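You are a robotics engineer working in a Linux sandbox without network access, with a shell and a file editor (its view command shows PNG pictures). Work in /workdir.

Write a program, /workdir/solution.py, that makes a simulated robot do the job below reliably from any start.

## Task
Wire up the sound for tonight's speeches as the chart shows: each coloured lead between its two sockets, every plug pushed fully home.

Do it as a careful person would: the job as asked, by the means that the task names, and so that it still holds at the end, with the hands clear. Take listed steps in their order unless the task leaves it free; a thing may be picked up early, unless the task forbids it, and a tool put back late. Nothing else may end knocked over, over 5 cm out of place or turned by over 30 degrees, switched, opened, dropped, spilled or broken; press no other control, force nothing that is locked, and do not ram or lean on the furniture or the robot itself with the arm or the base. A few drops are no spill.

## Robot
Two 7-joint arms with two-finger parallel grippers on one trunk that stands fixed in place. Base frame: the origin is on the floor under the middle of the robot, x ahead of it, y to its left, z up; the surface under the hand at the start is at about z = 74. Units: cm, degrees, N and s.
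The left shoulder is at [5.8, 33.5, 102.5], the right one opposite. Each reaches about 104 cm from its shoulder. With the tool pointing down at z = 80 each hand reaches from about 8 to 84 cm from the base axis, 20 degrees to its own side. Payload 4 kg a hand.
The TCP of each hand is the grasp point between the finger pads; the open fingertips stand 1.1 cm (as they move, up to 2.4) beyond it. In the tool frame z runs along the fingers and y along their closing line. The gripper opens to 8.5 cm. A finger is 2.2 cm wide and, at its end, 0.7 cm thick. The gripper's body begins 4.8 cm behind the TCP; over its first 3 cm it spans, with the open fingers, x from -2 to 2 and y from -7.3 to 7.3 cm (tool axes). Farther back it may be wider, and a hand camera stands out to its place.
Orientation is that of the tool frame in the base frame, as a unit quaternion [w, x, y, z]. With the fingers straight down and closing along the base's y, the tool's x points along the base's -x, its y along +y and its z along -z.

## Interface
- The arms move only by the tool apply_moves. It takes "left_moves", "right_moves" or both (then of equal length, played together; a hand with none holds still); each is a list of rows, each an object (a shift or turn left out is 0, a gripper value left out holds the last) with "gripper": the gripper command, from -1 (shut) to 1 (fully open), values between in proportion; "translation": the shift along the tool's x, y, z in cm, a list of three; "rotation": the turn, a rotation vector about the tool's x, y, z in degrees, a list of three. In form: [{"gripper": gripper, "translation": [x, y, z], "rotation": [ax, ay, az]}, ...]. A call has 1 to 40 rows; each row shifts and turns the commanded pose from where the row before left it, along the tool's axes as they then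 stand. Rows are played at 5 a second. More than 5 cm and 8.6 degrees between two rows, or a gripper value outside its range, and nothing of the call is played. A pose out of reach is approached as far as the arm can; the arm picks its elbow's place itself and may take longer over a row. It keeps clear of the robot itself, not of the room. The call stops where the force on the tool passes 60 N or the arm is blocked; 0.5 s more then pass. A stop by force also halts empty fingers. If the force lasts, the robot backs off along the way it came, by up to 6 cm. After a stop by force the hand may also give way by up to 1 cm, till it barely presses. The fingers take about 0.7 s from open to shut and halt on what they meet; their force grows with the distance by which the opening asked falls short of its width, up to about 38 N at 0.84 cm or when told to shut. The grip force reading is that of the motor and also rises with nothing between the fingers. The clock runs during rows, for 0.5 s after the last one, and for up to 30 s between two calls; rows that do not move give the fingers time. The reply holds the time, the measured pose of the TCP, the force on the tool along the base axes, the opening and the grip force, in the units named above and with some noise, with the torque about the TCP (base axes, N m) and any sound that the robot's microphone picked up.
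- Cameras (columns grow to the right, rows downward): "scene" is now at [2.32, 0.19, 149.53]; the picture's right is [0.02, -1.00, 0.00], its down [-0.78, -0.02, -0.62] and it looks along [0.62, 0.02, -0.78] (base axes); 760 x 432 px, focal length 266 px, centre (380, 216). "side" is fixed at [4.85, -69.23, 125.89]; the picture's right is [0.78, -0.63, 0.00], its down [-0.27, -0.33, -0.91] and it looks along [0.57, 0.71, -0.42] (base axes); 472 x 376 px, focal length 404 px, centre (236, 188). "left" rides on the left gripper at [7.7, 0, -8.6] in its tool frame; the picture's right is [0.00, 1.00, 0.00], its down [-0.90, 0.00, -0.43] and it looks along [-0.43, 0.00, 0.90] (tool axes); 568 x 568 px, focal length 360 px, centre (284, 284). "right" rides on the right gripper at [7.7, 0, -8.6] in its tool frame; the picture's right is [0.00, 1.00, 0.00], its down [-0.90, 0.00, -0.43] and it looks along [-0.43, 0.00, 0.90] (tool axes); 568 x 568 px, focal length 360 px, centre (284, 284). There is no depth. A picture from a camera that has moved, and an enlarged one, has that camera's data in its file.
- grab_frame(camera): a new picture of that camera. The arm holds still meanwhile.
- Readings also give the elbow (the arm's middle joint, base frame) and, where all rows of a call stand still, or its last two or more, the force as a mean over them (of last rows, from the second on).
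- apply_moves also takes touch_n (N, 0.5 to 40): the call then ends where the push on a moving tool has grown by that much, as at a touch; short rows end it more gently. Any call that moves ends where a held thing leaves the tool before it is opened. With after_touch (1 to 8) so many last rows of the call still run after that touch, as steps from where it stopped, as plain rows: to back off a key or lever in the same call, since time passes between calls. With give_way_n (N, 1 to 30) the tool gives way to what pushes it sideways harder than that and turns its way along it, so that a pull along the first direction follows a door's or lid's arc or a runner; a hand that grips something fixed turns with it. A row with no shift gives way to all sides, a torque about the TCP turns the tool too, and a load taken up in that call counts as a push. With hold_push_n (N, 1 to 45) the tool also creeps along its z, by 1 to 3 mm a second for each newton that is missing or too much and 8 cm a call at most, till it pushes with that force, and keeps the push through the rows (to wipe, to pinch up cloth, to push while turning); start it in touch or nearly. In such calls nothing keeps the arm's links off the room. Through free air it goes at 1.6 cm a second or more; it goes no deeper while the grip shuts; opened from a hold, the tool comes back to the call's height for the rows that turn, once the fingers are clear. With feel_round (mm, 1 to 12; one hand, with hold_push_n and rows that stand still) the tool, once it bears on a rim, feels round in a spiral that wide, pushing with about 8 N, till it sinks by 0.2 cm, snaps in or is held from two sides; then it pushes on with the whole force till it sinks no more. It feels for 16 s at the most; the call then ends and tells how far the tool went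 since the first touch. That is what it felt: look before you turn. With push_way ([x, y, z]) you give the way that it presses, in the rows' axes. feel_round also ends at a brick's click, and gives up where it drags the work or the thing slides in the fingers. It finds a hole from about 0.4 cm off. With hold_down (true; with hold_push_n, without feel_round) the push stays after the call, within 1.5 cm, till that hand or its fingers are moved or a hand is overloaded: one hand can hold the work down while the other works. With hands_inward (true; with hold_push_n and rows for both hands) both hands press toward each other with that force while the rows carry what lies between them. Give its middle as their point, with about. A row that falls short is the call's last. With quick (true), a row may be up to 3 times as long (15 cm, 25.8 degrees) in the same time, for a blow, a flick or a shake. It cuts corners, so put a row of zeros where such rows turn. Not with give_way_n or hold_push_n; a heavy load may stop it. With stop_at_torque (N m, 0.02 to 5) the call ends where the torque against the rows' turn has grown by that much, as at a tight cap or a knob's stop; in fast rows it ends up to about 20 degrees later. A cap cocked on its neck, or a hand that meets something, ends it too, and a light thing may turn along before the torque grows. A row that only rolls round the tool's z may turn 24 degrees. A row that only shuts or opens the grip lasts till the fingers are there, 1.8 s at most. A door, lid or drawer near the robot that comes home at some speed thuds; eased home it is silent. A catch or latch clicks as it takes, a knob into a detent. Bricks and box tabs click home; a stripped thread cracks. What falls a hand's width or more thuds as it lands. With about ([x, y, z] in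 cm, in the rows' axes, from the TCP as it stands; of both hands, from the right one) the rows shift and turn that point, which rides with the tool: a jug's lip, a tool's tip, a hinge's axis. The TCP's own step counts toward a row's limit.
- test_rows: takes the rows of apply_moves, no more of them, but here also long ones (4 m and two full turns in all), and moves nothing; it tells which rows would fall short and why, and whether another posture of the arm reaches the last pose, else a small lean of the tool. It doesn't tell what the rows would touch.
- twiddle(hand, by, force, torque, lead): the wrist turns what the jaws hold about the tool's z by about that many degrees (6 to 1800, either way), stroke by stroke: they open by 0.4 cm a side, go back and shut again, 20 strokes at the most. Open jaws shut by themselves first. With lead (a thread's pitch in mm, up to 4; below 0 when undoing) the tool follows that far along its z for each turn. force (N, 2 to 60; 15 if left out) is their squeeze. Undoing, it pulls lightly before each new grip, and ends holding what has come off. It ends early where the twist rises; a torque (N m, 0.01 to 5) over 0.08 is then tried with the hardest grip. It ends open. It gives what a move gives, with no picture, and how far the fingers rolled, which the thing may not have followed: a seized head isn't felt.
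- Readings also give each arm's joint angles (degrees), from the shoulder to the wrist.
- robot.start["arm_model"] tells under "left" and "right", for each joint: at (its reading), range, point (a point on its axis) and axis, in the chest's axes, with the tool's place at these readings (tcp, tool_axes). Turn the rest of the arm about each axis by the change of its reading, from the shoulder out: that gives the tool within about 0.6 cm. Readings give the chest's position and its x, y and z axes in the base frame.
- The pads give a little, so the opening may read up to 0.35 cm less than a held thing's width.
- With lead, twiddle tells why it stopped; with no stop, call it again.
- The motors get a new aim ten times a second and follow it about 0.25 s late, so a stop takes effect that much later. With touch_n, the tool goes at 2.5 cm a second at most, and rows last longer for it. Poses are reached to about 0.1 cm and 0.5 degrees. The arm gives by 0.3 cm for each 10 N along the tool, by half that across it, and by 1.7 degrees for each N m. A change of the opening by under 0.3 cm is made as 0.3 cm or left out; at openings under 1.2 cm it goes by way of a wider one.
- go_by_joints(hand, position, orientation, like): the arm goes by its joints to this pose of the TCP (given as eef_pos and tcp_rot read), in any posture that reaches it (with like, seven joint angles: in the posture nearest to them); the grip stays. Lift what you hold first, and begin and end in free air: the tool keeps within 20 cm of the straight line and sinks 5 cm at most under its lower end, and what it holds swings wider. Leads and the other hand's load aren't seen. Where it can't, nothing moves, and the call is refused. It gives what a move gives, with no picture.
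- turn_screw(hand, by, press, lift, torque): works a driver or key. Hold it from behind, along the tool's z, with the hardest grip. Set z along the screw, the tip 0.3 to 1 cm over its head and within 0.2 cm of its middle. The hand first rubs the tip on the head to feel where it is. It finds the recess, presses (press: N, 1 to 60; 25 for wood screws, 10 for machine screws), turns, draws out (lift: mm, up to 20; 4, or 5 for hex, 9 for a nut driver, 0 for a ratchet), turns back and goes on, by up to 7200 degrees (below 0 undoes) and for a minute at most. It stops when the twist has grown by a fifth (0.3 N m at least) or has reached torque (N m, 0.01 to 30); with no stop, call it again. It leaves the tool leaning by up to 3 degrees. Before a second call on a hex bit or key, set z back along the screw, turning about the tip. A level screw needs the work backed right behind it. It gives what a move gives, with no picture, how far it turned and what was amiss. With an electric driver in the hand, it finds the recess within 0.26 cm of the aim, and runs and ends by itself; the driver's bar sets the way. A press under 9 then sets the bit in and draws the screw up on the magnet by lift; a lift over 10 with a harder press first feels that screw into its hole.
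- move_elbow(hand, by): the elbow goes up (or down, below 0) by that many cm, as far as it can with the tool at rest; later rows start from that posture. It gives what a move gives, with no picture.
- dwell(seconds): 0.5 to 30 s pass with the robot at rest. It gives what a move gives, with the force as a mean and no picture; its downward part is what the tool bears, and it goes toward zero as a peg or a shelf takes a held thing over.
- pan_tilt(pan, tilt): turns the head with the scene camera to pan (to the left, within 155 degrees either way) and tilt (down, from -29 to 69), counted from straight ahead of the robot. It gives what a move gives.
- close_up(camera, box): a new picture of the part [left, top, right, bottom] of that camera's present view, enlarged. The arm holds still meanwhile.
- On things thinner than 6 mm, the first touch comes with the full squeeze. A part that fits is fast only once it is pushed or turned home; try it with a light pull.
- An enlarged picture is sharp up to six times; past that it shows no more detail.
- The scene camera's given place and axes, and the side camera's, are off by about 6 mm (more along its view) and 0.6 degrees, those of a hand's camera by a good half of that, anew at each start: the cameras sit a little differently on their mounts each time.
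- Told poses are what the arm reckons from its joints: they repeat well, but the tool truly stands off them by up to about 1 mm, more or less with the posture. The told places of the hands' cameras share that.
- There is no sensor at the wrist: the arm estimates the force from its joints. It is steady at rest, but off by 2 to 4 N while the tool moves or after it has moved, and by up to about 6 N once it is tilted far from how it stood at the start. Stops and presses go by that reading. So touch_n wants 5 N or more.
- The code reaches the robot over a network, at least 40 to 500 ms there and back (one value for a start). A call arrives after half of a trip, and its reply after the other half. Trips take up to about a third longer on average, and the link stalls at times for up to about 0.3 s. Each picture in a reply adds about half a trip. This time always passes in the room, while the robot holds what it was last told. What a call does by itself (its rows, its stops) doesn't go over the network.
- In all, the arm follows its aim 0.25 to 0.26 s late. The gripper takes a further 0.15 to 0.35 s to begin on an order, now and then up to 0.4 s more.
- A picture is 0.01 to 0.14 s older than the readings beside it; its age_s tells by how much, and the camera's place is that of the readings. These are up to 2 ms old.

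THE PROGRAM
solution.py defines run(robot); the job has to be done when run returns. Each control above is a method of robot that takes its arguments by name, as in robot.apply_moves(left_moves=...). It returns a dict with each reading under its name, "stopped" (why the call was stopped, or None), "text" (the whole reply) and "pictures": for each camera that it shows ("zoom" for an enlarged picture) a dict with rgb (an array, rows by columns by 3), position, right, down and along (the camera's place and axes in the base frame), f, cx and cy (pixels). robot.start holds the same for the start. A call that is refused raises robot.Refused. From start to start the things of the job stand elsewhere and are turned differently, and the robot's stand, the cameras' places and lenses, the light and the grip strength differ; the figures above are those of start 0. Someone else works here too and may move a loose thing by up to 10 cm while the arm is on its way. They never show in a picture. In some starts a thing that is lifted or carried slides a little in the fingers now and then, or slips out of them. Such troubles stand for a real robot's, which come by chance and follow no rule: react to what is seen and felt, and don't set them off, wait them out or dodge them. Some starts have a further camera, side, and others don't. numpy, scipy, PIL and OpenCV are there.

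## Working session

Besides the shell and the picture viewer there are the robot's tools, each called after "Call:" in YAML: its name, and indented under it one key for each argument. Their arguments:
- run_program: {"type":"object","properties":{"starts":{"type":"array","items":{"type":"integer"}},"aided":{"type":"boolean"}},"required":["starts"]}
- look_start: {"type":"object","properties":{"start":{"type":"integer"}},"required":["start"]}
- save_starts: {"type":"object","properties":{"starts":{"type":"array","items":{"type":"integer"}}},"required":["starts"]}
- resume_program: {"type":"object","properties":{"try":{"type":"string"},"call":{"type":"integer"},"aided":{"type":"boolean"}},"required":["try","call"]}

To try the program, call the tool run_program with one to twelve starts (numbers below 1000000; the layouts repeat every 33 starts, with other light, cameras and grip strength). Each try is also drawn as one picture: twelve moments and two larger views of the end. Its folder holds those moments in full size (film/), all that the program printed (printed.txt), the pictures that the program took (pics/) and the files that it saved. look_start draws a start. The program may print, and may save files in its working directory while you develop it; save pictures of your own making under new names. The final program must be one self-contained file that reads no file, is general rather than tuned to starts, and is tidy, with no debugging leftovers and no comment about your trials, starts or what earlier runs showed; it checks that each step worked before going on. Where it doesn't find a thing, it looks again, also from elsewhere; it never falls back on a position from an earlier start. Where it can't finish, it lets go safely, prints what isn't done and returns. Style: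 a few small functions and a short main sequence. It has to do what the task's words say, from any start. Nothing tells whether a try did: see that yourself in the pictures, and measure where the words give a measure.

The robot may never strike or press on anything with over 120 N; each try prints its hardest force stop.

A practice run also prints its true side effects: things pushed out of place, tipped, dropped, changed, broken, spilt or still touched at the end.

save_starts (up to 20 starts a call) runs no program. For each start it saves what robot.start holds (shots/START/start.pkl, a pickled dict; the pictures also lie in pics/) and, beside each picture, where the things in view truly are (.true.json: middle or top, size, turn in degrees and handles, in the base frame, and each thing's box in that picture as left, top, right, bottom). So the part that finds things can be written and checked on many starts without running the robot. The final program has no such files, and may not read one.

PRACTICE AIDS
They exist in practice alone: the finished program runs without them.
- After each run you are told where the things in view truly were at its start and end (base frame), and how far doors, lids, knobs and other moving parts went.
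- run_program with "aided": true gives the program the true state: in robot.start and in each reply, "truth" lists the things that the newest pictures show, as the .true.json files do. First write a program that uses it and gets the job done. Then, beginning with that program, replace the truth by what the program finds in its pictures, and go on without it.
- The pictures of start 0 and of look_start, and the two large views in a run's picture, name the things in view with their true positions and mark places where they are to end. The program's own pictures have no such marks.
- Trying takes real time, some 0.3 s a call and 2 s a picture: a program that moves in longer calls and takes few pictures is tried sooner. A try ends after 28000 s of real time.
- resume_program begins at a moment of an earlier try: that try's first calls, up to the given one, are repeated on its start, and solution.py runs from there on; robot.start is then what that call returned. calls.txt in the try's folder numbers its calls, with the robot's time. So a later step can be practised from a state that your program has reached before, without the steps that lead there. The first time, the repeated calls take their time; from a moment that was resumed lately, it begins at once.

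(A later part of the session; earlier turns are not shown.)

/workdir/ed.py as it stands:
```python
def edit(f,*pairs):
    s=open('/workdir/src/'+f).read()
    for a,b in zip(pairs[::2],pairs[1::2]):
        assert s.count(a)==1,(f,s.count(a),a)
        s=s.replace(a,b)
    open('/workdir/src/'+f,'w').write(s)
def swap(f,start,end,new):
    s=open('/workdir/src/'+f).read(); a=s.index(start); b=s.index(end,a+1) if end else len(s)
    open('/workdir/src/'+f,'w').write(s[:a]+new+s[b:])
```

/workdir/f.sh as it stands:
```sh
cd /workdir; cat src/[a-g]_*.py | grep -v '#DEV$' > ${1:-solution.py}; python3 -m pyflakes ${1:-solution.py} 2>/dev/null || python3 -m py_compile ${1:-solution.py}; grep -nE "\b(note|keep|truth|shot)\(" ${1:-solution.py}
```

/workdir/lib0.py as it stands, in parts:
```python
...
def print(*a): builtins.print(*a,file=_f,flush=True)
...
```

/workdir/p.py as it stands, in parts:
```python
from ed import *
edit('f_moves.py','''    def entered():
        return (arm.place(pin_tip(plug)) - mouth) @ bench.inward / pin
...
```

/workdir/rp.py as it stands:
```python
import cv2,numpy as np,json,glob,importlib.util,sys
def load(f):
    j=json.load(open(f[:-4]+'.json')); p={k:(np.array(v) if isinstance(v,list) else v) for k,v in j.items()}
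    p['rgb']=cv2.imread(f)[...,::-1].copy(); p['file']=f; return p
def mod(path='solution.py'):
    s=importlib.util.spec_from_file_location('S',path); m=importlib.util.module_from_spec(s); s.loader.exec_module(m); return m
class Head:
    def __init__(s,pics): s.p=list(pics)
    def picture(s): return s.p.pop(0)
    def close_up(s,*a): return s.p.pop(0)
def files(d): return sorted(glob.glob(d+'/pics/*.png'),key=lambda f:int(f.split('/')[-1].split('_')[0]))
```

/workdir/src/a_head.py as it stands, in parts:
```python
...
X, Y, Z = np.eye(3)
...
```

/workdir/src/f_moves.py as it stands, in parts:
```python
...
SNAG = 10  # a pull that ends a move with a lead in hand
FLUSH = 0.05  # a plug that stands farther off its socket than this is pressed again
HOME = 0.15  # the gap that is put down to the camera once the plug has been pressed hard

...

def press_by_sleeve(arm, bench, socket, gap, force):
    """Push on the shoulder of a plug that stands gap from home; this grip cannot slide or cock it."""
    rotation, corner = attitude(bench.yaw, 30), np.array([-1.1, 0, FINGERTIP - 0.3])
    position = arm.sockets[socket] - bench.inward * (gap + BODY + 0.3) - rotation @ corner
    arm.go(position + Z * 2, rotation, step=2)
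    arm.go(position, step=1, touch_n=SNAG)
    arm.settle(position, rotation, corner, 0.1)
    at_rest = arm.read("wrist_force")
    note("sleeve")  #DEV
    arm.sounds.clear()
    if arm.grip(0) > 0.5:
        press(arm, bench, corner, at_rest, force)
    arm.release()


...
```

```bash
cd /workdir; grep -h -B4 -A3 "blocked" runs/028_start500010/out.txt | sed -E 's/ J [-0-9 ]+/ /' | cut -c1-200; grep -h "blocked" runs/028_start50000[35]/out.txt | sed -E 's/ J [-0-9 ]+/ /' | cut -c1-200; echo; awk '/TASK 1 white/{f=1} f' runs/028_start500003/out.txt | sed -n '20,75p' | sed -E 's/ J [-0-9 ]+/ /' | cut -c1-120
```

```text
   474 t696.8 r 1r [54.42, -46.18, 78.31] y0.3 t29.7 F [-38.4, 1.1, 6.2] g 0.75 
   475 t697.6 r 1r [54.41, -46.19, 78.3] y0.1 t30.0 F [-38.5, 2.9, 5.7] g 0.75 
   476 t698.3 r 1r [54.42, -46.2, 78.3] y0.2 t29.8 F [-39.7, 3.4, 5.5] g 0.75 
   477 t699.1 r 1r [54.42, -46.18, 78.3] y-0.1 t29.7 F [-40.2, 4.1, 4.1] g 0.75 
   478 t700.4 r 1r [54.41, -46.16, 78.29] y0.3 t29.8 F [-3.6, -0.9, 2.9] g 0.75 STOP 1 (right hand): the arm was blocked; the commanded pose is now the measured one
   479 t701.1 r 1r [54.41, -46.16, 78.29] y0.3 t29.8 F [-3.7, -0.9, 3.1] g 0.75 
   480 t702.4 r 1r [54.51, -46.19, 78.18] y0.3 t29.8 F [-1.0, -0.2, 1.0] g 2.0 
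   481 t704.8 r 2r [54.56, -46.22, 84.21] y-0.2 t14.9 F [-0.9, -0.5, 0.1] g 3.2 
   1111 t1519.4 r 1r [54.22, -51.21, 78.37] y-0.0 t29.2 F [-2.1, 2.0, 2.4] g 0.73 STOP 1 (right hand): the arm was blocked; the commanded pose is now the measured one
   809 t1385.3 l 1r [59.35, 7.5, 78.33] y0.5 t29.2 F [-3.3, 1.1, 5.2] g 0.74 STOP 1 (left hand): the arm was blocked; the commanded pose is now the measured one

[305] aligned [56.32 15.04 77.28] [59.48 15.07 77.23] []
   306 t492.8 l 12r touch_n=9 [57.19, 15.06, 79.25] y0.0 t7.2 F [-5.9, 1.8, 2.3] g 1.25 
[306] pushed [ 0.65 -0.   -0.15] True
   307 t493.7 l 1r [57.24, 15.06, 79.26] y0.0 t7.0 F [-7.7, 2.4, 1.3] g 1.25 
   308 t494.5 l 1r [57.4, 15.07, 79.25] y-0.1 t7.2 F [-7.9, 3.2, 1.4] g 1.25 
   309 t495.4 l 1r [57.58, 15.06, 79.23] y-0.1 t7.2 F [-7.8, 2.6, 1.7] g 1.25 heard: snap
   310 t496.2 l 1r [57.7, 15.07, 79.25] y-0.1 t7.1 F [-8.6, 2.5, 0.1] g 1.25 
   311 t497.1 l 1r [57.71, 15.06, 79.25] y0.4 t7.0 F [-12.8, 4.4, 0.9] g 1.25 
   312 t498.1 l 2r [57.71, 15.07, 79.25] y0.4 t6.8 F [-1.4, 0.5, 0.8] g 1.25 
   313 t499.4 l 1r [57.8, 15.09, 79.16] y0.4 t6.8 F [-0.8, 1.6, 1.9] g 2.6 
   314 t500.6 l 2r [54.39, 14.99, 84.28] y-0.0 t14.9 F [-0.6, 1.8, 1.6] g 3.2 
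[317] ring [ 0.   -0.01  0.  ] 1.0
[317] gap 0.0 0.98 []
   318 t504.8 l 3r [54.16, 15.1, 80.46] y-0.0 t30.1 F [0.4, 2.5, 0.9] g 3.2 
   319 t506.3 l 3r touch_n=10 [54.18, 15.08, 78.55] y-0.0 t30.3 F [-0.4, 1.6, 1.6] g 3.2 
   320 t507.1 l 1r [54.17, 15.06, 78.46] y-0.0 t30.3 F [0.0, 2.2, 1.3] g 3.2 
[320] sleeve
   321 t508.8 l 1r [53.97, 15.06, 78.61] y0.0 t30.3 F [-3.8, 2.4, 4.2] g 0.52 
   322 t509.6 l 1r [53.98, 15.07, 78.61] y0.0 t29.9 F [-6.9, 2.2, 4.6] g 0.52 
   323 t510.5 l 1r [54.0, 15.07, 78.61] y-0.1 t29.7 F [-9.5, 3.0, 4.8] g 0.52 
   324 t511.3 l 1r [54.01, 15.06, 78.61] y0.2 t29.9 F [-12.4, 3.9, 4.8] g 0.52 
   325 t512.2 l 1r [54.02, 15.06, 78.6] y0.1 t30.0 F [-16.1, 3.8, 5.7] g 0.52 
   326 t513.1 l 1r [54.04, 15.03, 78.62] y-0.5 t30.1 F [-17.8, 2.9, 3.6] g 0.52 
   327 t514.0 l 1r [54.05, 15.04, 78.62] y-0.1 t30.2 F [-21.3, 2.7, 4.6] g 0.52 
   328 t514.9 l 1r [54.07, 15.01, 78.63] y0.2 t30.0 F [-24.6, 3.0, 3.9] g 0.52 
   329 t515.8 l 1r [54.09, 15.02, 78.66] y-0.3 t30.1 F [-25.7, 3.5, 4.2] g 0.52 
   330 t516.7 l 1r [54.09, 15.01, 78.66] y0.2 t30.1 F [-28.9, 2.4, 5.7] g 0.52 
   331 t517.5 l 1r [54.1, 15.0, 78.67] y-0.0 t29.8 F [-30.7, 2.6, 5.7] g 0.52 
   332 t518.4 l 1r [54.12, 15.0, 78.68] y-0.3 t29.9 F [-34.2, 3.3, 5.6] g 0.52 
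   333 t520.0 l 5r [54.09, 15.01, 78.77] y-0.5 t30.1 F [-1.6, 1.2, 4.4] g 0.44 
   334 t521.3 l 1r [54.05, 14.97, 78.68] y-0.5 t30.0 F [-0.9, 1.3, 0.1] g 1.79 
   335 t523.7 l 2r [54.47, 15.18, 84.3] y0.0 t14.9 F [0.0, 1.3, 2.0] g 3.2 
[338] ring [ 0.   -0.02 -0.01] 0.99
[338] gap 0.07 0.98 []
   339 t527.8 l 3r [54.15, 15.07, 80.48] y0.1 t30.1 F [1.4, 1.7, 0.0] g 3.2 
   340 t529.3 l 3r touch_n=10 [54.21, 15.12, 78.48] y0.0 t30.1 F [0.6, 1.6, 2.8] g 3.2 
[340] sleeve
   341 t531.1 l 1r [53.94, 15.12, 78.57] y0.1 t30.0 F [-5.7, 1.9, 3.1] g 0.57 
   342 t532.0 l 1r [53.94, 15.11, 78.56] y0.1 t29.9 F [-8.1, 1.4, 4.5] g 0.57 
   343 t532.8 l 1r [53.95, 15.11, 78.57] y0.2 t29.7 F [-11.1, 1.7, 4.0] g 0.57 
   344 t533.7 l 1r [53.96, 15.1, 78.57] y0.1 t29.5 F [-14.7, 2.3, 5.6] g 0.57 
   345 t534.5 l 1r [53.96, 15.09, 78.57] y-0.2 t29.7 F [-18.0, 2.5, 4.7] g 0.57 
   346 t535.4 l 1r [53.96, 15.1, 78.57] y0.1 t30.3 F [-23.5, 2.7, 6.4] g 0.57 
   347 t536.3 l 1r [53.99, 15.08, 78.59] y-0.2 t29.7 F [-25.0, 2.1, 6.4] g 0.57 
   348 t537.2 l 1r [54.02, 15.12, 78.62] y-0.1 t29.5 F [-27.9, 0.8, 5.6] g 0.57 
   349 t538.0 l 1r [54.04, 15.08, 78.64] y0.1 t30.0 F [-32.4, 1.5, 6.3] g 0.57 
   350 t538.9 l 1r [54.06, 15.09, 78.65] y0.2 t29.9 F [-33.6, 1.8, 6.3] g 0.57 
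   351 t539.7 l 1r [54.11, 15.07, 78.67] y-0.1 t29.7 F [-36.6, 1.9, 6.3] g 0.57 
   352 t540.5 l 1r [54.14, 15.09, 78.71] y0.1 t29.5 F [-39.8, 2.0, 7.5] g 0.57 
   353 t541.4 l 1r [54.16, 15.1, 78.72] y-0.2 t29.9 F [-42.3, 1.8, 7.6] g 0.57 
   354 t543.0 l 5r [54.12, 15.13, 78.85] y0.1 t29.8 F [-2.6, 0.8, 0.6] g 0.52 
   355 t544.3 l 1r [54.24, 15.15, 78.77] y0.1 t29.8 F [-0.4, 1.3, 0.9] g 1.79 
   356 t546.6 l 2r [54.47, 15.14, 84.25] y-0.0 t15.1 F [1.9, 2.5, 1.1] g 3.2 
[359] ring [ 0.   -0.03 -0.01] 1.0
[359] gap 0.05 0.98 []
   360 t552.3 l 2r touch_n=8 [54.45, 15.13, 91.97] y-0.0 t15.1 F [-0.8, 2.3, 0.7] g 3.2 
```

```bash
cd /workdir; cat > x.py <<'E'
from ed import *
edit('f_moves.py','FLUSH = 0.05','FLUSH = 0.08',
'HOME = 0.15  # the gap that is put down to the camera once the plug has been pressed hard','HOME = 0.15  # the largest gap that is put down to play in the socket when pressing does not close it',
'press_by_sleeve(arm, bench, socket, gap, force)\n    if gap','press_by_sleeve(arm, bench, socket, gap, force / 2 if snapped and gap < HOME else force)\n    if gap')
E
python3 x.py; sh f.sh; awk 'length>120' solution.py | wc -l; grep -n "_bright\|_Proxy" solution.py; sed -n '/^def make_fast/,/^def withdraw/p' solution.py; cp solution.py final_v2.py; python3 -c "
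import random
random.seed(5531)
print([random.randrange(3000,30000)*33+k for k in (0,2,3,5,8,10,12,15,17,21,22,27)])
print([random.randrange(3000,30000)*33+k for k in (1,11,13,16,18,23,24,25,26,28,30,31)])"
```

```text
0
def make_fast(arm, bench, socket):
    """See to it that the plug in a socket is fully home; one that has not been heard to snap is pressed harder."""
    snapped = socket in bench.home
    for force in (32, 42, None):
        gap, snapped = seat_gap(arm, bench, socket), snapped or arm.heard("snap")
        if gap < FLUSH and snapped or gap < HOME and not force:
            bench.home.add(socket)
            return
        bench.home.discard(socket)
        if force:
            press_by_sleeve(arm, bench, socket, gap, force / 2 if snapped and gap < HOME else force)
    if gap > 2 * HOME:
        unplug(arm, bench, socket, gap)
    raise Setback(f"the {bench.wiring[socket]} plug does not go fully home")


def withdraw(arm, bench):
[680196, 223247, 844704, 560048, 950540, 813130, 395319, 554415, 435056, 441099, 774301, 491529]
[100684, 129866, 634075, 153136, 117729, 699194, 163770, 414505, 834101, 821794, 499749, 699829]
```

Call:
run_program:
  starts: [680196,223247,844704,560048,950540,813130,395319,554415,435056,441099,774301,491529]
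  aided: false

```text
start 680196: the program ran to its end; ended at 1121 s after 718 calls; force stops 0; side effects: none; picture: runs/029_start680196/film.png
truly, at the start (base frame, cm): white lead middle [56.3, 14.9, 74.4]; white plug middle [51.0, 33.5, 74.6], turned -161.0 degrees; white plug middle [61.4, -3.6, 74.6], turned 16.0 degrees; yellow lead middle [56.3, -8.4, 74.5]; yellow plug middle [60.9, 11.2, 74.7], turned 166.0 degrees; yellow plug middle [57.4, -28.1, 74.7], turned 15.0 degrees; red lead middle [50.5, 2.2, 74.3]; red plug middle [50.7, 25.5, 74.7], turned 5.0 degrees; red plug middle [48.6, -21.0, 74.7], turned 176.0 degrees; green lead middle [54.2, 12.5, 74.2]; green plug middle [50.9, 42.5, 74.6], turned 12.0 degrees; green plug middle [61.8, -16.4, 74.6], turned -160.0 degrees; blue lead middle [45.7, -7.1, 74.3]; blue plug middle [46.4, 20.4, 74.6], turned 178.0 degrees; blue plug middle [44.8, -34.5, 74.6], turned -1.0 degrees
truly, at the end (base frame, cm): white lead middle [52.8, 35.3, 75.9]; white plug middle [63.0, 40.5, 77.2], turned 90.0 degrees; white plug middle [63.0, 30.0, 77.2], turned 90.0 degrees; yellow lead middle [53.5, 19.3, 75.6]; yellow plug middle [64.0, 23.0, 77.2], turned 90.0 degrees; yellow plug middle [64.0, 12.5, 77.2], turned 90.0 degrees; red lead middle [51.8, -8.7, 75.4]; red plug middle [64.0, 0.5, 77.2], turned -90.0 degrees; red plug middle [64.0, -18.0, 77.2], turned -90.0 degrees; green lead middle [49.7, -12.1, 75.4]; green plug middle [63.2, 6.5, 77.2], turned -91.0 degrees; green plug middle [63.2, -29.8, 77.2], turned -92.0 degrees; blue lead middle [50.6, -21.0, 75.3]; blue plug middle [63.2, -5.5, 77.2], turned -83.0 degrees; blue plug middle [63.2, -36.2, 77.2], turned 96.0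 degrees
Setback: something lies under the fingers.
Setback: the fingers did not close on the white plug alone.
All five leads are wired as the chart shows, every plug fully home.

start 223247: the program ran to its end; ended at 860 s after 567 calls; force stops 0; side effects: none; picture: runs/029_start223247/film.png
truly, at the start (base frame, cm): white lead middle [50.4, 5.4, 74.3]; white plug middle [44.7, 23.8, 74.6], turned -164.0 degrees; white plug middle [55.9, -13.1, 74.6], turned 18.0 degrees; yellow lead middle [48.2, -13.5, 74.3]; yellow plug middle [48.2, 6.8, 74.7], turned -180.0 degrees; yellow plug middle [48.8, -33.8, 74.7], turned 1.0 degrees; red lead middle [43.0, -7.6, 74.3]; red plug middle [43.4, 15.7, 74.7], turned 178.0 degrees; red plug middle [42.4, -30.9, 74.7], turned -1.0 degrees; green lead middle [37.7, -13.9, 74.2]; green plug middle [39.9, 16.5, 74.6], turned -3.0 degrees; green plug middle [35.8, -44.3, 74.6], turned 176.0 degrees; blue lead middle [36.5, 0.5, 74.4]; blue plug middle [34.2, 27.8, 74.6], turned -177.0 degrees; blue plug middle [45.2, -24.7, 74.6], turned 37.0 degrees
truly, at the end (base frame, cm): white lead middle [47.8, 25.3, 75.6]; white plug middle [58.0, 30.5, 77.2], turned 87.0 degrees; white plug middle [58.0, 20.0, 77.1], turned -97.0 degrees; yellow lead middle [47.8, 7.6, 75.6]; yellow plug middle [59.0, 13.0, 77.2], turned 89.0 degrees; yellow plug middle [59.0, 2.5, 77.2], turned -88.0 degrees; red lead middle [46.9, -18.6, 75.4]; red plug middle [59.0, -9.5, 77.2], turned 85.0 degrees; red plug middle [59.0, -28.0, 77.2], turned 92.0 degrees; green lead middle [44.7, -21.9, 75.3]; green plug middle [58.2, -3.5, 77.2], turned -92.0 degrees; green plug middle [58.2, -39.8, 77.2], turned -106.0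 degrees; blue lead middle [45.7, -31.0, 75.4]; blue plug middle [58.2, -15.5, 77.2], turned 90.0 degrees; blue plug middle [58.2, -46.2, 77.2], turned 90.0 degrees
All five leads are wired as the chart shows, every plug fully home.

start 844704: the program ran to its end; ended at 992 s after 617 calls; force stops 0; side effects: none; picture: runs/029_start844704/film.png
truly, at the start (base frame, cm): white lead middle [61.8, 24.5, 74.3]; white plug middle [58.3, 43.5, 74.6], turned -170.0 degrees; white plug middle [65.1, 5.5, 74.6], turned 11.0 degrees; yellow lead middle [56.9, -7.8, 74.4]; yellow plug middle [50.7, 11.4, 74.7], turned -163.0 degrees; yellow plug middle [58.8, -27.6, 74.7], turned -9.0 degrees; red lead middle [56.3, 8.3, 74.5]; red plug middle [57.9, 30.9, 74.7], turned 11.0 degrees; red plug middle [50.4, -14.1, 74.7], turned 171.0 degrees; green lead middle [56.2, -5.1, 74.2]; green plug middle [54.2, 23.9, 74.6], turned 14.0 degrees; green plug middle [55.7, -33.4, 74.6], turned -153.0 degrees; blue lead middle [45.7, 1.5, 74.3]; blue plug middle [44.8, 29.0, 74.6], turned -179.0 degrees; blue plug middle [46.4, -26.0, 74.6], turned 2.0 degrees
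truly, at the end (base frame, cm): white lead middle [57.8, 35.2, 75.6]; white plug middle [68.0, 40.5, 77.2], turned 85.0 degrees; white plug middle [68.0, 30.0, 77.2], turned 111.0 degrees; yellow lead middle [58.0, 16.5, 75.5]; yellow plug middle [69.0, 23.0, 77.2], turned 89.0 degrees; yellow plug middle [69.0, 12.5, 77.2], turned 95.0 degrees; red lead middle [56.8, -8.4, 75.7]; red plug middle [69.0, 0.5, 77.2], turned -90.0 degrees; red plug middle [69.0, -18.0, 77.2], turned -90.0 degrees; green lead middle [54.7, -12.0, 75.3]; green plug middle [68.2, 6.5, 77.2], turned -92.0 degrees; blue lead middle [55.7, -21.0, 75.4]; blue plug middle [68.2, -5.5, 77.2], turned -89.0 degrees; blue plug middle [68.2, -36.2, 77.2], turned 95.0 degrees
Setback: something lies under the fingers.
Setback: something lies under the fingers.
All five leads are wired as the chart shows, every plug fully home.

start 560048: the program ran to its end; ended at 1063 s after 643 calls; force stops 0; side effects: none; picture: runs/029_start560048/film.png
truly, at the start (base frame, cm): white lead middle [57.6, 12.3, 74.3]; white plug middle [58.6, 31.6, 74.6], turned 176.0 degrees; white plug middle [56.3, -6.9, 74.6], turned -3.0 degrees; yellow lead middle [54.4, 0.2, 74.3]; yellow plug middle [53.6, 20.4, 74.7], turned -177.0 degrees; yellow plug middle [55.8, -20.1, 74.7], turned 4.0 degrees; red lead middle [50.4, 7.3, 74.4]; red plug middle [51.1, 30.1, 74.7], turned 10.0 degrees; red plug middle [46.9, -15.5, 74.7], turned 180.0 degrees; green lead middle [50.4, -4.7, 74.2]; green plug middle [48.5, 24.5, 74.6], turned 160.0 degrees; green plug middle [55.8, -34.4, 74.6], turned 9.0 degrees; blue lead middle [43.8, 5.4, 74.3]; blue plug middle [45.3, 32.9, 74.6], turned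 173.0 degrees; blue plug middle [42.2, -22.0, 74.6], turned -3.0 degrees
truly, at the end (base frame, cm): white lead middle [54.5, 38.6, 75.6]; white plug middle [63.0, 40.5, 77.2], turned -51.0 degrees; white plug middle [63.0, 30.0, 77.2], turned -90.0 degrees; yellow lead middle [53.0, 16.9, 75.6]; yellow plug middle [64.0, 23.0, 77.2], turned 89.0 degrees; yellow plug middle [64.0, 12.5, 77.2], turned 91.0 degrees; red lead middle [51.8, -8.3, 75.4]; red plug middle [64.0, 0.5, 77.2], turned -89.0 degrees; red plug middle [64.0, -18.0, 77.2], turned -92.0 degrees; green lead middle [49.9, -10.8, 75.2]; green plug middle [63.2, 6.5, 77.2], turned -86.0 degrees; green plug middle [63.2, -29.8, 77.2], turned -89.0 degrees; blue lead middle [50.7, -21.3, 75.4]; blue plug middle [63.2, -5.5, 77.2], turned -90.0 degrees; blue plug middle [63.2, -36.2, 77.2], turned -99.0 degrees
Setback: something lies under the fingers.
All five leads are wired as the chart shows, every plug fully home.

start 950540: the program ran to its end; ended at 894 s after 608 calls; force stops 0; side effects: none; picture: runs/029_start950540/film.png
truly, at the start (base frame, cm): white lead middle [59.7, 23.0, 74.3]; white plug middle [59.0, 42.3, 74.6], turned -179.0 degrees; white plug middle [60.2, 3.8, 74.6], turned 2.0 degrees; yellow lead middle [53.9, -15.4, 74.3]; yellow plug middle [53.8, 4.9, 74.7], turned -180.0 degrees; yellow plug middle [54.5, -35.7, 74.7], turned 1.0 degrees; red lead middle [51.3, 5.7, 74.3]; red plug middle [52.6, 29.0, 74.7], turned 176.0 degrees; red plug middle [49.7, -17.5, 74.7], turned -3.0 degrees; green lead middle [47.2, -4.0, 74.2]; green plug middle [45.1, 26.5, 74.6], turned 5.0 degrees; green plug middle [49.6, -34.4, 74.6], turned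 -176.0 degrees; blue lead middle [40.6, 7.9, 74.3]; blue plug middle [37.9, 35.3, 74.6], turned -175.0 degrees; blue plug middle [43.0, -19.5, 74.6], turned 6.0 degrees
truly, at the end (base frame, cm): white lead middle [52.8, 35.1, 76.0]; white plug middle [63.0, 40.5, 77.2], turned 91.0 degrees; white plug middle [63.0, 30.0, 77.2], turned 91.0 degrees; yellow lead middle [53.0, 17.0, 75.6]; yellow plug middle [64.0, 23.0, 77.2], turned 89.0 degrees; yellow plug middle [64.0, 12.5, 77.2], turned -91.0 degrees; red lead middle [51.8, -8.2, 75.4]; red plug middle [64.0, 0.5, 77.2], turned -89.0 degrees; red plug middle [64.0, -18.0, 77.2], turned 158.0 degrees; green lead middle [49.8, -11.1, 75.1]; green plug middle [63.2, 6.5, 77.2], turned -82.0 degrees; green plug middle [63.2, -29.8, 77.2], turned -87.0 degrees; blue lead middle [50.7, -21.4, 75.4]; blue plug middle [63.2, -5.5, 77.2], turned -105.0 degrees; blue plug middle [63.2, -36.2, 77.2], turned 92.0 degrees
All five leads are wired as the chart shows, every plug fully home.

start 813130: the program ran to its end; ended at 849 s after 588 calls; force stops 0; side effects: none; picture: runs/029_start813130/film.png
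truly, at the start (base frame, cm): white lead middle [52.4, -6.8, 74.3]; white plug middle [53.3, 12.4, 74.6], turned 176.0 degrees; white plug middle [51.2, -26.1, 74.6], turned -3.0 degrees; yellow lead middle [54.0, -16.0, 74.4]; yellow plug middle [48.2, 3.4, 74.7], turned -155.0 degrees; yellow plug middle [57.4, -36.0, 74.7], turned 5.0 degrees; red lead middle [53.3, 0.4, 74.5]; red plug middle [53.2, 23.3, 74.7], turned 2.0 degrees; red plug middle [45.3, -20.4, 74.7], turned 142.0 degrees; green lead middle [48.2, -10.2, 74.2]; green plug middle [45.0, 20.1, 74.6], turned 7.0 degrees; green plug middle [51.7, -40.5, 74.6], turned -174.0 degrees; blue lead middle [38.0, -19.3, 74.3]; blue plug middle [38.4, 8.2, 74.6], turned 178.0 degrees; blue plug middle [37.4, -46.8, 74.6], turned 0.0 degrees
truly, at the end (base frame, cm): white lead middle [52.8, 20.7, 75.6]; white plug middle [63.0, 25.5, 77.2], turned -86.0 degrees; white plug middle [63.0, 15.0, 77.2], turned -90.0 degrees; yellow lead middle [53.7, 0.4, 75.6]; yellow plug middle [64.0, 8.0, 77.2], turned 90.0 degrees; yellow plug middle [64.0, -2.5, 77.2], turned 91.0 degrees; red lead middle [51.7, -24.0, 75.7]; red plug middle [64.0, -14.5, 77.2], turned -90.0 degrees; red plug middle [64.0, -33.0, 77.2], turned -90.0 degrees; green lead middle [50.2, -25.2, 75.1]; green plug middle [63.2, -8.5, 77.2], turned -88.0 degrees; green plug middle [63.2, -44.8, 77.2], turned 94.0 degrees; blue lead middle [50.6, -35.9, 75.4]; blue plug middle [63.2, -20.5, 77.2], turned 65.0 degrees; blue plug middle [63.2, -51.2, 77.2], turned 93.0 degrees
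All five leads are wired as the chart shows, every plug fully home.

start 395319: the program ran to its end; ended at 958 s after 597 calls; force stops 0; side effects: none; picture: runs/029_start395319/film.png
truly, at the start (base frame, cm): white lead middle [62.4, 14.2, 74.3]; white plug middle [59.0, 33.1, 74.6], turned -171.0 degrees; white plug middle [65.6, -4.8, 74.6], turned 10.0 degrees; yellow lead middle [58.2, -11.1, 74.4]; yellow plug middle [61.5, 8.9, 74.7], turned 170.0 degrees; yellow plug middle [55.8, -31.3, 74.7], turned -10.0 degrees; red lead middle [60.5, -4.6, 74.3]; red plug middle [58.5, 18.6, 74.7], turned -176.0 degrees; red plug middle [62.4, -27.8, 74.7], turned 6.0 degrees; green lead middle [55.1, -12.7, 74.2]; green plug middle [51.8, 17.6, 74.6], turned 7.0 degrees; green plug middle [58.8, -42.9, 74.6], turned -174.0 degrees; blue lead middle [45.3, -6.0, 74.3]; blue plug middle [44.4, 21.5, 74.6], turned -179.0 degrees; blue plug middle [46.0, -33.5, 74.6], turned 2.0 degrees
truly, at the end (base frame, cm): white lead middle [57.8, 24.8, 75.6]; white plug middle [68.0, 30.5, 77.2], turned 89.0 degrees; white plug middle [68.0, 20.0, 77.2], turned 93.0 degrees; yellow lead middle [57.8, 7.8, 75.6]; yellow plug middle [69.0, 13.0, 77.2], turned 90.0 degrees; yellow plug middle [69.0, 2.5, 77.2], turned 90.0 degrees; red lead middle [56.9, -18.1, 75.6]; red plug middle [69.0, -9.5, 77.2], turned -90.0 degrees; red plug middle [69.0, -28.0, 77.2], turned -91.0 degrees; green lead middle [55.3, -23.8, 75.2]; green plug middle [68.2, -3.5, 77.2], turned -91.0 degrees; green plug middle [68.2, -39.8, 77.2], turned 92.0 degrees; blue lead middle [55.8, -29.4, 75.4]; blue plug middle [68.2, -15.5, 77.2], turned -82.0 degrees; blue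 plug middle [68.2, -46.2, 77.2], turned 93.0 degrees
Setback: the fingers did not close on the red plug alone.
All five leads are wired as the chart shows, every plug fully home.

start 554415: the program ran to its end; ended at 1284 s after 669 calls; force stops 0; side effects: none; picture: runs/029_start554415/film.png
truly, at the start (base frame, cm): white lead middle [53.5, 10.2, 74.3]; white plug middle [51.4, 29.3, 74.6], turned -175.0 degrees; white plug middle [55.5, -9.0, 74.6], turned 7.0 degrees; yellow lead middle [51.3, -17.7, 74.3]; yellow plug middle [48.5, 2.4, 74.7], turned -172.0 degrees; yellow plug middle [54.6, -37.8, 74.7], turned 9.0 degrees; red lead middle [43.4, 4.8, 74.4]; red plug middle [45.7, 28.0, 74.7], turned -6.0 degrees; red plug middle [39.7, -18.1, 74.7], turned 171.0 degrees; green lead middle [46.9, -20.5, 74.2]; green plug middle [41.8, 9.2, 74.6], turned -2.0 degrees; green plug middle [50.2, -50.5, 74.6], turned -173.0 degrees; blue lead middle [46.3, -6.6, 74.3]; blue plug middle [46.6, 20.7, 74.6], turned -180.0 degrees; blue plug middle [43.1, -33.8, 74.6], turned -6.0 degrees
truly, at the end (base frame, cm): white lead middle [47.9, 24.8, 75.6]; white plug middle [58.0, 30.5, 77.2], turned 89.0 degrees; white plug middle [58.0, 20.0, 77.2], turned 94.0 degrees; yellow lead middle [48.0, 6.8, 75.6]; yellow plug middle [59.0, 13.0, 77.2], turned 89.0 degrees; yellow plug middle [59.0, 2.5, 77.2], turned -92.0 degrees; red lead middle [46.8, -18.7, 75.6]; red plug middle [59.0, -9.5, 77.2], turned -89.0 degrees; red plug middle [59.0, -28.0, 77.2], turned -91.0 degrees; green lead middle [45.4, -19.8, 75.1]; green plug middle [58.2, -3.5, 77.2], turned -86.0 degrees; green plug middle [58.2, -39.8, 77.2], turned -101.0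 degrees; blue lead middle [45.6, -30.7, 75.3]; blue plug middle [58.2, -15.5, 77.2], turned 89.0 degrees; blue plug middle [58.2, -46.2, 77.2], turned 92.0 degrees
Setback: something lies under the fingers.
Setback: something lies under the fingers.
All five leads are wired as the chart shows, every plug fully home.

start 435056: the program ran to its end; ended at 1015 s after 641 calls; force stops 0; side effects: none; picture: runs/029_start435056/film.png
truly, at the start (base frame, cm): white lead middle [66.6, 30.1, 74.3]; white plug middle [67.1, 49.4, 74.6], turned 178.0 degrees; white plug middle [65.9, 10.9, 74.6], turned -1.0 degrees; yellow lead middle [56.1, -8.7, 74.3]; yellow plug middle [56.8, 11.4, 74.7], turned -174.0 degrees; yellow plug middle [56.1, -28.9, 74.7], turned 7.0 degrees; red lead middle [60.2, 18.4, 74.3]; red plug middle [58.2, 41.6, 74.7], turned -176.0 degrees; red plug middle [62.0, -4.8, 74.7], turned 5.0 degrees; green lead middle [57.0, -6.5, 74.3]; green plug middle [50.3, 22.0, 74.6], turned -8.0 degrees; green plug middle [63.6, -35.6, 74.6], turned -169.0 degrees; blue lead middle [44.7, 3.4, 74.3]; blue plug middle [44.1, 30.8, 74.6], turned -180.0 degrees; blue plug middle [45.0, -24.1, 74.6], turned 1.0 degrees
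truly, at the end (base frame, cm): white lead middle [57.8, 40.0, 75.9]; white plug middle [68.0, 45.5, 77.2], turned 90.0 degrees; white plug middle [68.0, 35.0, 77.2], turned 90.0 degrees; yellow lead middle [58.2, 21.2, 75.6]; yellow plug middle [69.0, 28.0, 77.2], turned 88.0 degrees; yellow plug middle [69.0, 17.5, 77.2], turned -91.0 degrees; red lead middle [56.8, -3.4, 75.6]; red plug middle [69.0, 5.5, 77.2], turned 89.0 degrees; red plug middle [69.0, -13.0, 77.2], turned 91.0 degrees; green lead middle [55.4, -9.0, 75.3]; green plug middle [68.2, 11.5, 77.2], turned -90.0 degrees; blue lead middle [55.8, -14.6, 75.4]; blue plug middle [68.2, -0.5, 77.2], turned -73.0 degrees; blue plug middle [68.2, -31.2, 77.2], turned 92.0 degrees
Setback: something lies under the fingers.
All five leads are wired as the chart shows, every plug fully home.

start 441099: the program ran to its end; ended at 924 s after 634 calls; force stops 0; side effects: none; picture: runs/029_start441099/film.png
truly, at the start (base frame, cm): white lead middle [41.4, 15.3, 74.5]; white plug middle [46.7, 32.6, 74.6], turned -4.0 degrees; white plug middle [27.5, 6.9, 73.1], turned 158.0 degrees; yellow lead middle [47.4, -6.3, 74.5]; yellow plug middle [37.5, 9.8, 75.3], turned -60.0 degrees; yellow plug middle [43.2, -23.3, 75.1], turned 74.0 degrees; red lead middle [47.8, 7.2, 74.5]; red plug middle [50.1, 29.8, 74.7], turned -6.0 degrees; red plug middle [36.3, -11.3, 74.7], turned 127.0 degrees; green lead middle [45.3, -8.4, 74.2]; green plug middle [41.7, 21.9, 74.6], turned 7.0 degrees; green plug middle [49.1, -38.7, 74.6], turned -174.0 degrees; blue lead middle [39.4, 0.8, 74.3]; blue plug middle [35.9, 28.0, 74.6], turned -173.0 degrees; blue plug middle [42.7, -26.5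, 74.6], turned 9.0 degrees
truly, at the end (base frame, cm): white lead middle [47.8, 40.2, 75.8]; white plug middle [58.0, 45.5, 77.2], turned 90.0 degrees; white plug middle [58.0, 35.0, 77.2], turned 90.0 degrees; yellow lead middle [48.4, 20.5, 76.0]; yellow plug middle [59.0, 28.0, 77.2], turned -90.0 degrees; yellow plug middle [59.0, 17.5, 77.2], turned -90.0 degrees; red lead middle [46.8, -4.0, 75.9]; red plug middle [59.0, 5.5, 77.2], turned 92.0 degrees; red plug middle [59.0, -13.0, 77.2], turned -88.0 degrees; green lead middle [44.7, -6.2, 75.2]; green plug middle [58.2, 11.5, 77.2], turned -89.0 degrees; green plug middle [58.2, -24.8, 77.2], turned -87.0 degrees; blue lead middle [45.7, -16.3, 75.4]; blue plug middle [58.2, -0.5, 77.2], turned -90.0 degrees; blue plug middle [58.2, -31.2, 77.2], turned 129.0 degrees
All five leads are wired as the chart shows, every plug fully home.

start 774301: the program ran to its end; ended at 863 s after 581 calls; force stops 0; side effects: none; picture: runs/029_start774301/film.png
truly, at the start (base frame, cm): white lead middle [60.4, 18.7, 74.3]; white plug middle [58.6, 37.9, 74.6], turned -176.0 degrees; white plug middle [62.0, -0.5, 74.6], turned 6.0 degrees; yellow lead middle [54.9, -2.7, 74.3]; yellow plug middle [55.4, 17.6, 74.7], turned 179.0 degrees; yellow plug middle [55.0, -23.0, 74.7], turned 0.0 degrees; red lead middle [52.6, 8.7, 74.3]; red plug middle [50.5, 31.9, 74.7], turned -175.0 degrees; red plug middle [54.0, -14.5, 74.7], turned 3.0 degrees; green lead middle [50.1, -13.3, 74.2]; green plug middle [46.0, 16.9, 74.6], turned 9.0 degrees; green plug middle [54.6, -43.5, 74.6], turned -172.0 degrees; blue lead middle [42.6, 5.6, 74.3]; blue plug middle [45.1, 32.9, 74.6],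 turned 174.0 degrees; blue plug middle [39.8, -21.8, 74.6], turned -5.0 degrees
truly, at the end (base frame, cm): white lead middle [53.0, 29.3, 75.9]; white plug middle [63.0, 35.5, 77.2], turned 92.0 degrees; white plug middle [63.0, 25.0, 77.2], turned 90.0 degrees; yellow lead middle [53.3, 13.0, 75.5]; yellow plug middle [64.0, 18.0, 77.2], turned -90.0 degrees; yellow plug middle [64.0, 7.5, 77.2], turned -90.0 degrees; red lead middle [51.9, -14.2, 75.5]; red plug middle [64.0, -4.5, 77.2], turned -90.0 degrees; red plug middle [64.0, -23.0, 77.2], turned -90.0 degrees; green lead middle [49.8, -16.1, 75.2]; green plug middle [63.2, 1.5, 77.2], turned -75.0 degrees; green plug middle [63.2, -34.8, 77.2], turned -78.0 degrees; blue lead middle [50.7, -26.3, 75.4]; blue plug middle [63.2, -10.5, 77.2], turned -88.0 degrees; blue plug middle [63.2, -41.2, 77.2], turned -126.0 degrees
All five leads are wired as the chart shows, every plug fully home.

start 491529: the program ran to its end; ended at 1060 s after 592 calls; force stops 0; side effects: none; picture: runs/029_start491529/film.png
truly, at the start (base frame, cm): white lead middle [53.5, 1.0, 74.3]; white plug middle [51.8, 20.2, 74.6], turned -176.0 degrees; white plug middle [55.0, -18.2, 74.6], turned 5.0 degrees; yellow lead middle [51.8, -17.3, 74.3]; yellow plug middle [49.0, 2.8, 74.7], turned -175.0 degrees; yellow plug middle [55.0, -37.4, 74.7], turned 9.0 degrees; red lead middle [44.3, -0.2, 74.3]; red plug middle [45.5, 23.1, 74.7], turned 176.0 degrees; red plug middle [42.9, -23.4, 74.7], turned -3.0 degrees; green lead middle [38.7, -17.9, 74.2]; green plug middle [41.9, 12.4, 74.6], turned -5.0 degrees; green plug middle [35.9, -48.3, 74.6], turned 174.0 degrees; blue lead middle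 [45.2, -15.4, 74.3]; blue plug middle [49.3, 11.8, 74.6], turned 170.0 degrees; blue plug middle [40.8, -42.5, 74.6], turned -8.0 degrees
truly, at the end (base frame, cm): white lead middle [48.1, 24.1, 75.5]; white plug middle [58.0, 30.5, 77.2], turned 89.0 degrees; white plug middle [58.0, 20.0, 77.2], turned -169.0 degrees; yellow lead middle [48.0, 7.1, 75.6]; yellow plug middle [59.0, 13.0, 77.2], turned 90.0 degrees; yellow plug middle [59.0, 2.5, 77.2], turned 90.0 degrees; red lead middle [46.9, -17.7, 75.5]; red plug middle [59.0, -9.5, 77.2], turned 89.0 degrees; red plug middle [59.0, -28.0, 77.2], turned 91.0 degrees; green lead middle [44.7, -22.0, 75.2]; green plug middle [58.2, -3.5, 77.2], turned -91.0 degrees; green plug middle [58.2, -39.8, 77.2], turned -92.0 degrees; blue lead middle [45.9, -31.8, 75.2]; blue plug middle [58.2, -15.5, 77.2], turned -89.0 degrees; blue plug middle [58.2, -46.2, 77.2], turned -94.0 degrees
All five leads are wired as the chart shows, every plug fully home.
```

```bash
cd /workdir; for s in 844704 435056; do ls runs/029_start$s/film | tail -3; done; python3 - <<'E'
from rp import *
rows=[]
for s in (844704,435056):
    d='runs/029_start%d'%s; Z=[f for f in files(d) if 'zoom' in f]
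    ims=[cv2.imread(f) for f in (Z[-11],Z[-2])]
    last=cv2.imread(sorted(f for f in glob.glob(d+'/film/*') if f.endswith(('png','jpg')))[11]); h,w=last.shape[:2]
    ims.append(last[int(h*.38):int(h*.72),int(w*.45):int(w*.75)])
    rows.append(np.hstack([cv2.resize(i,z) for i,z in zip(ims,((530,300),(300,300),(460,300)))]))
cv2.imwrite('v/a.png',np.vstack(rows))
E
```

```text
09_785s.png
10_877s.png
11_992s.png
09_785s.png
10_876s.png
11_1015s.png
```

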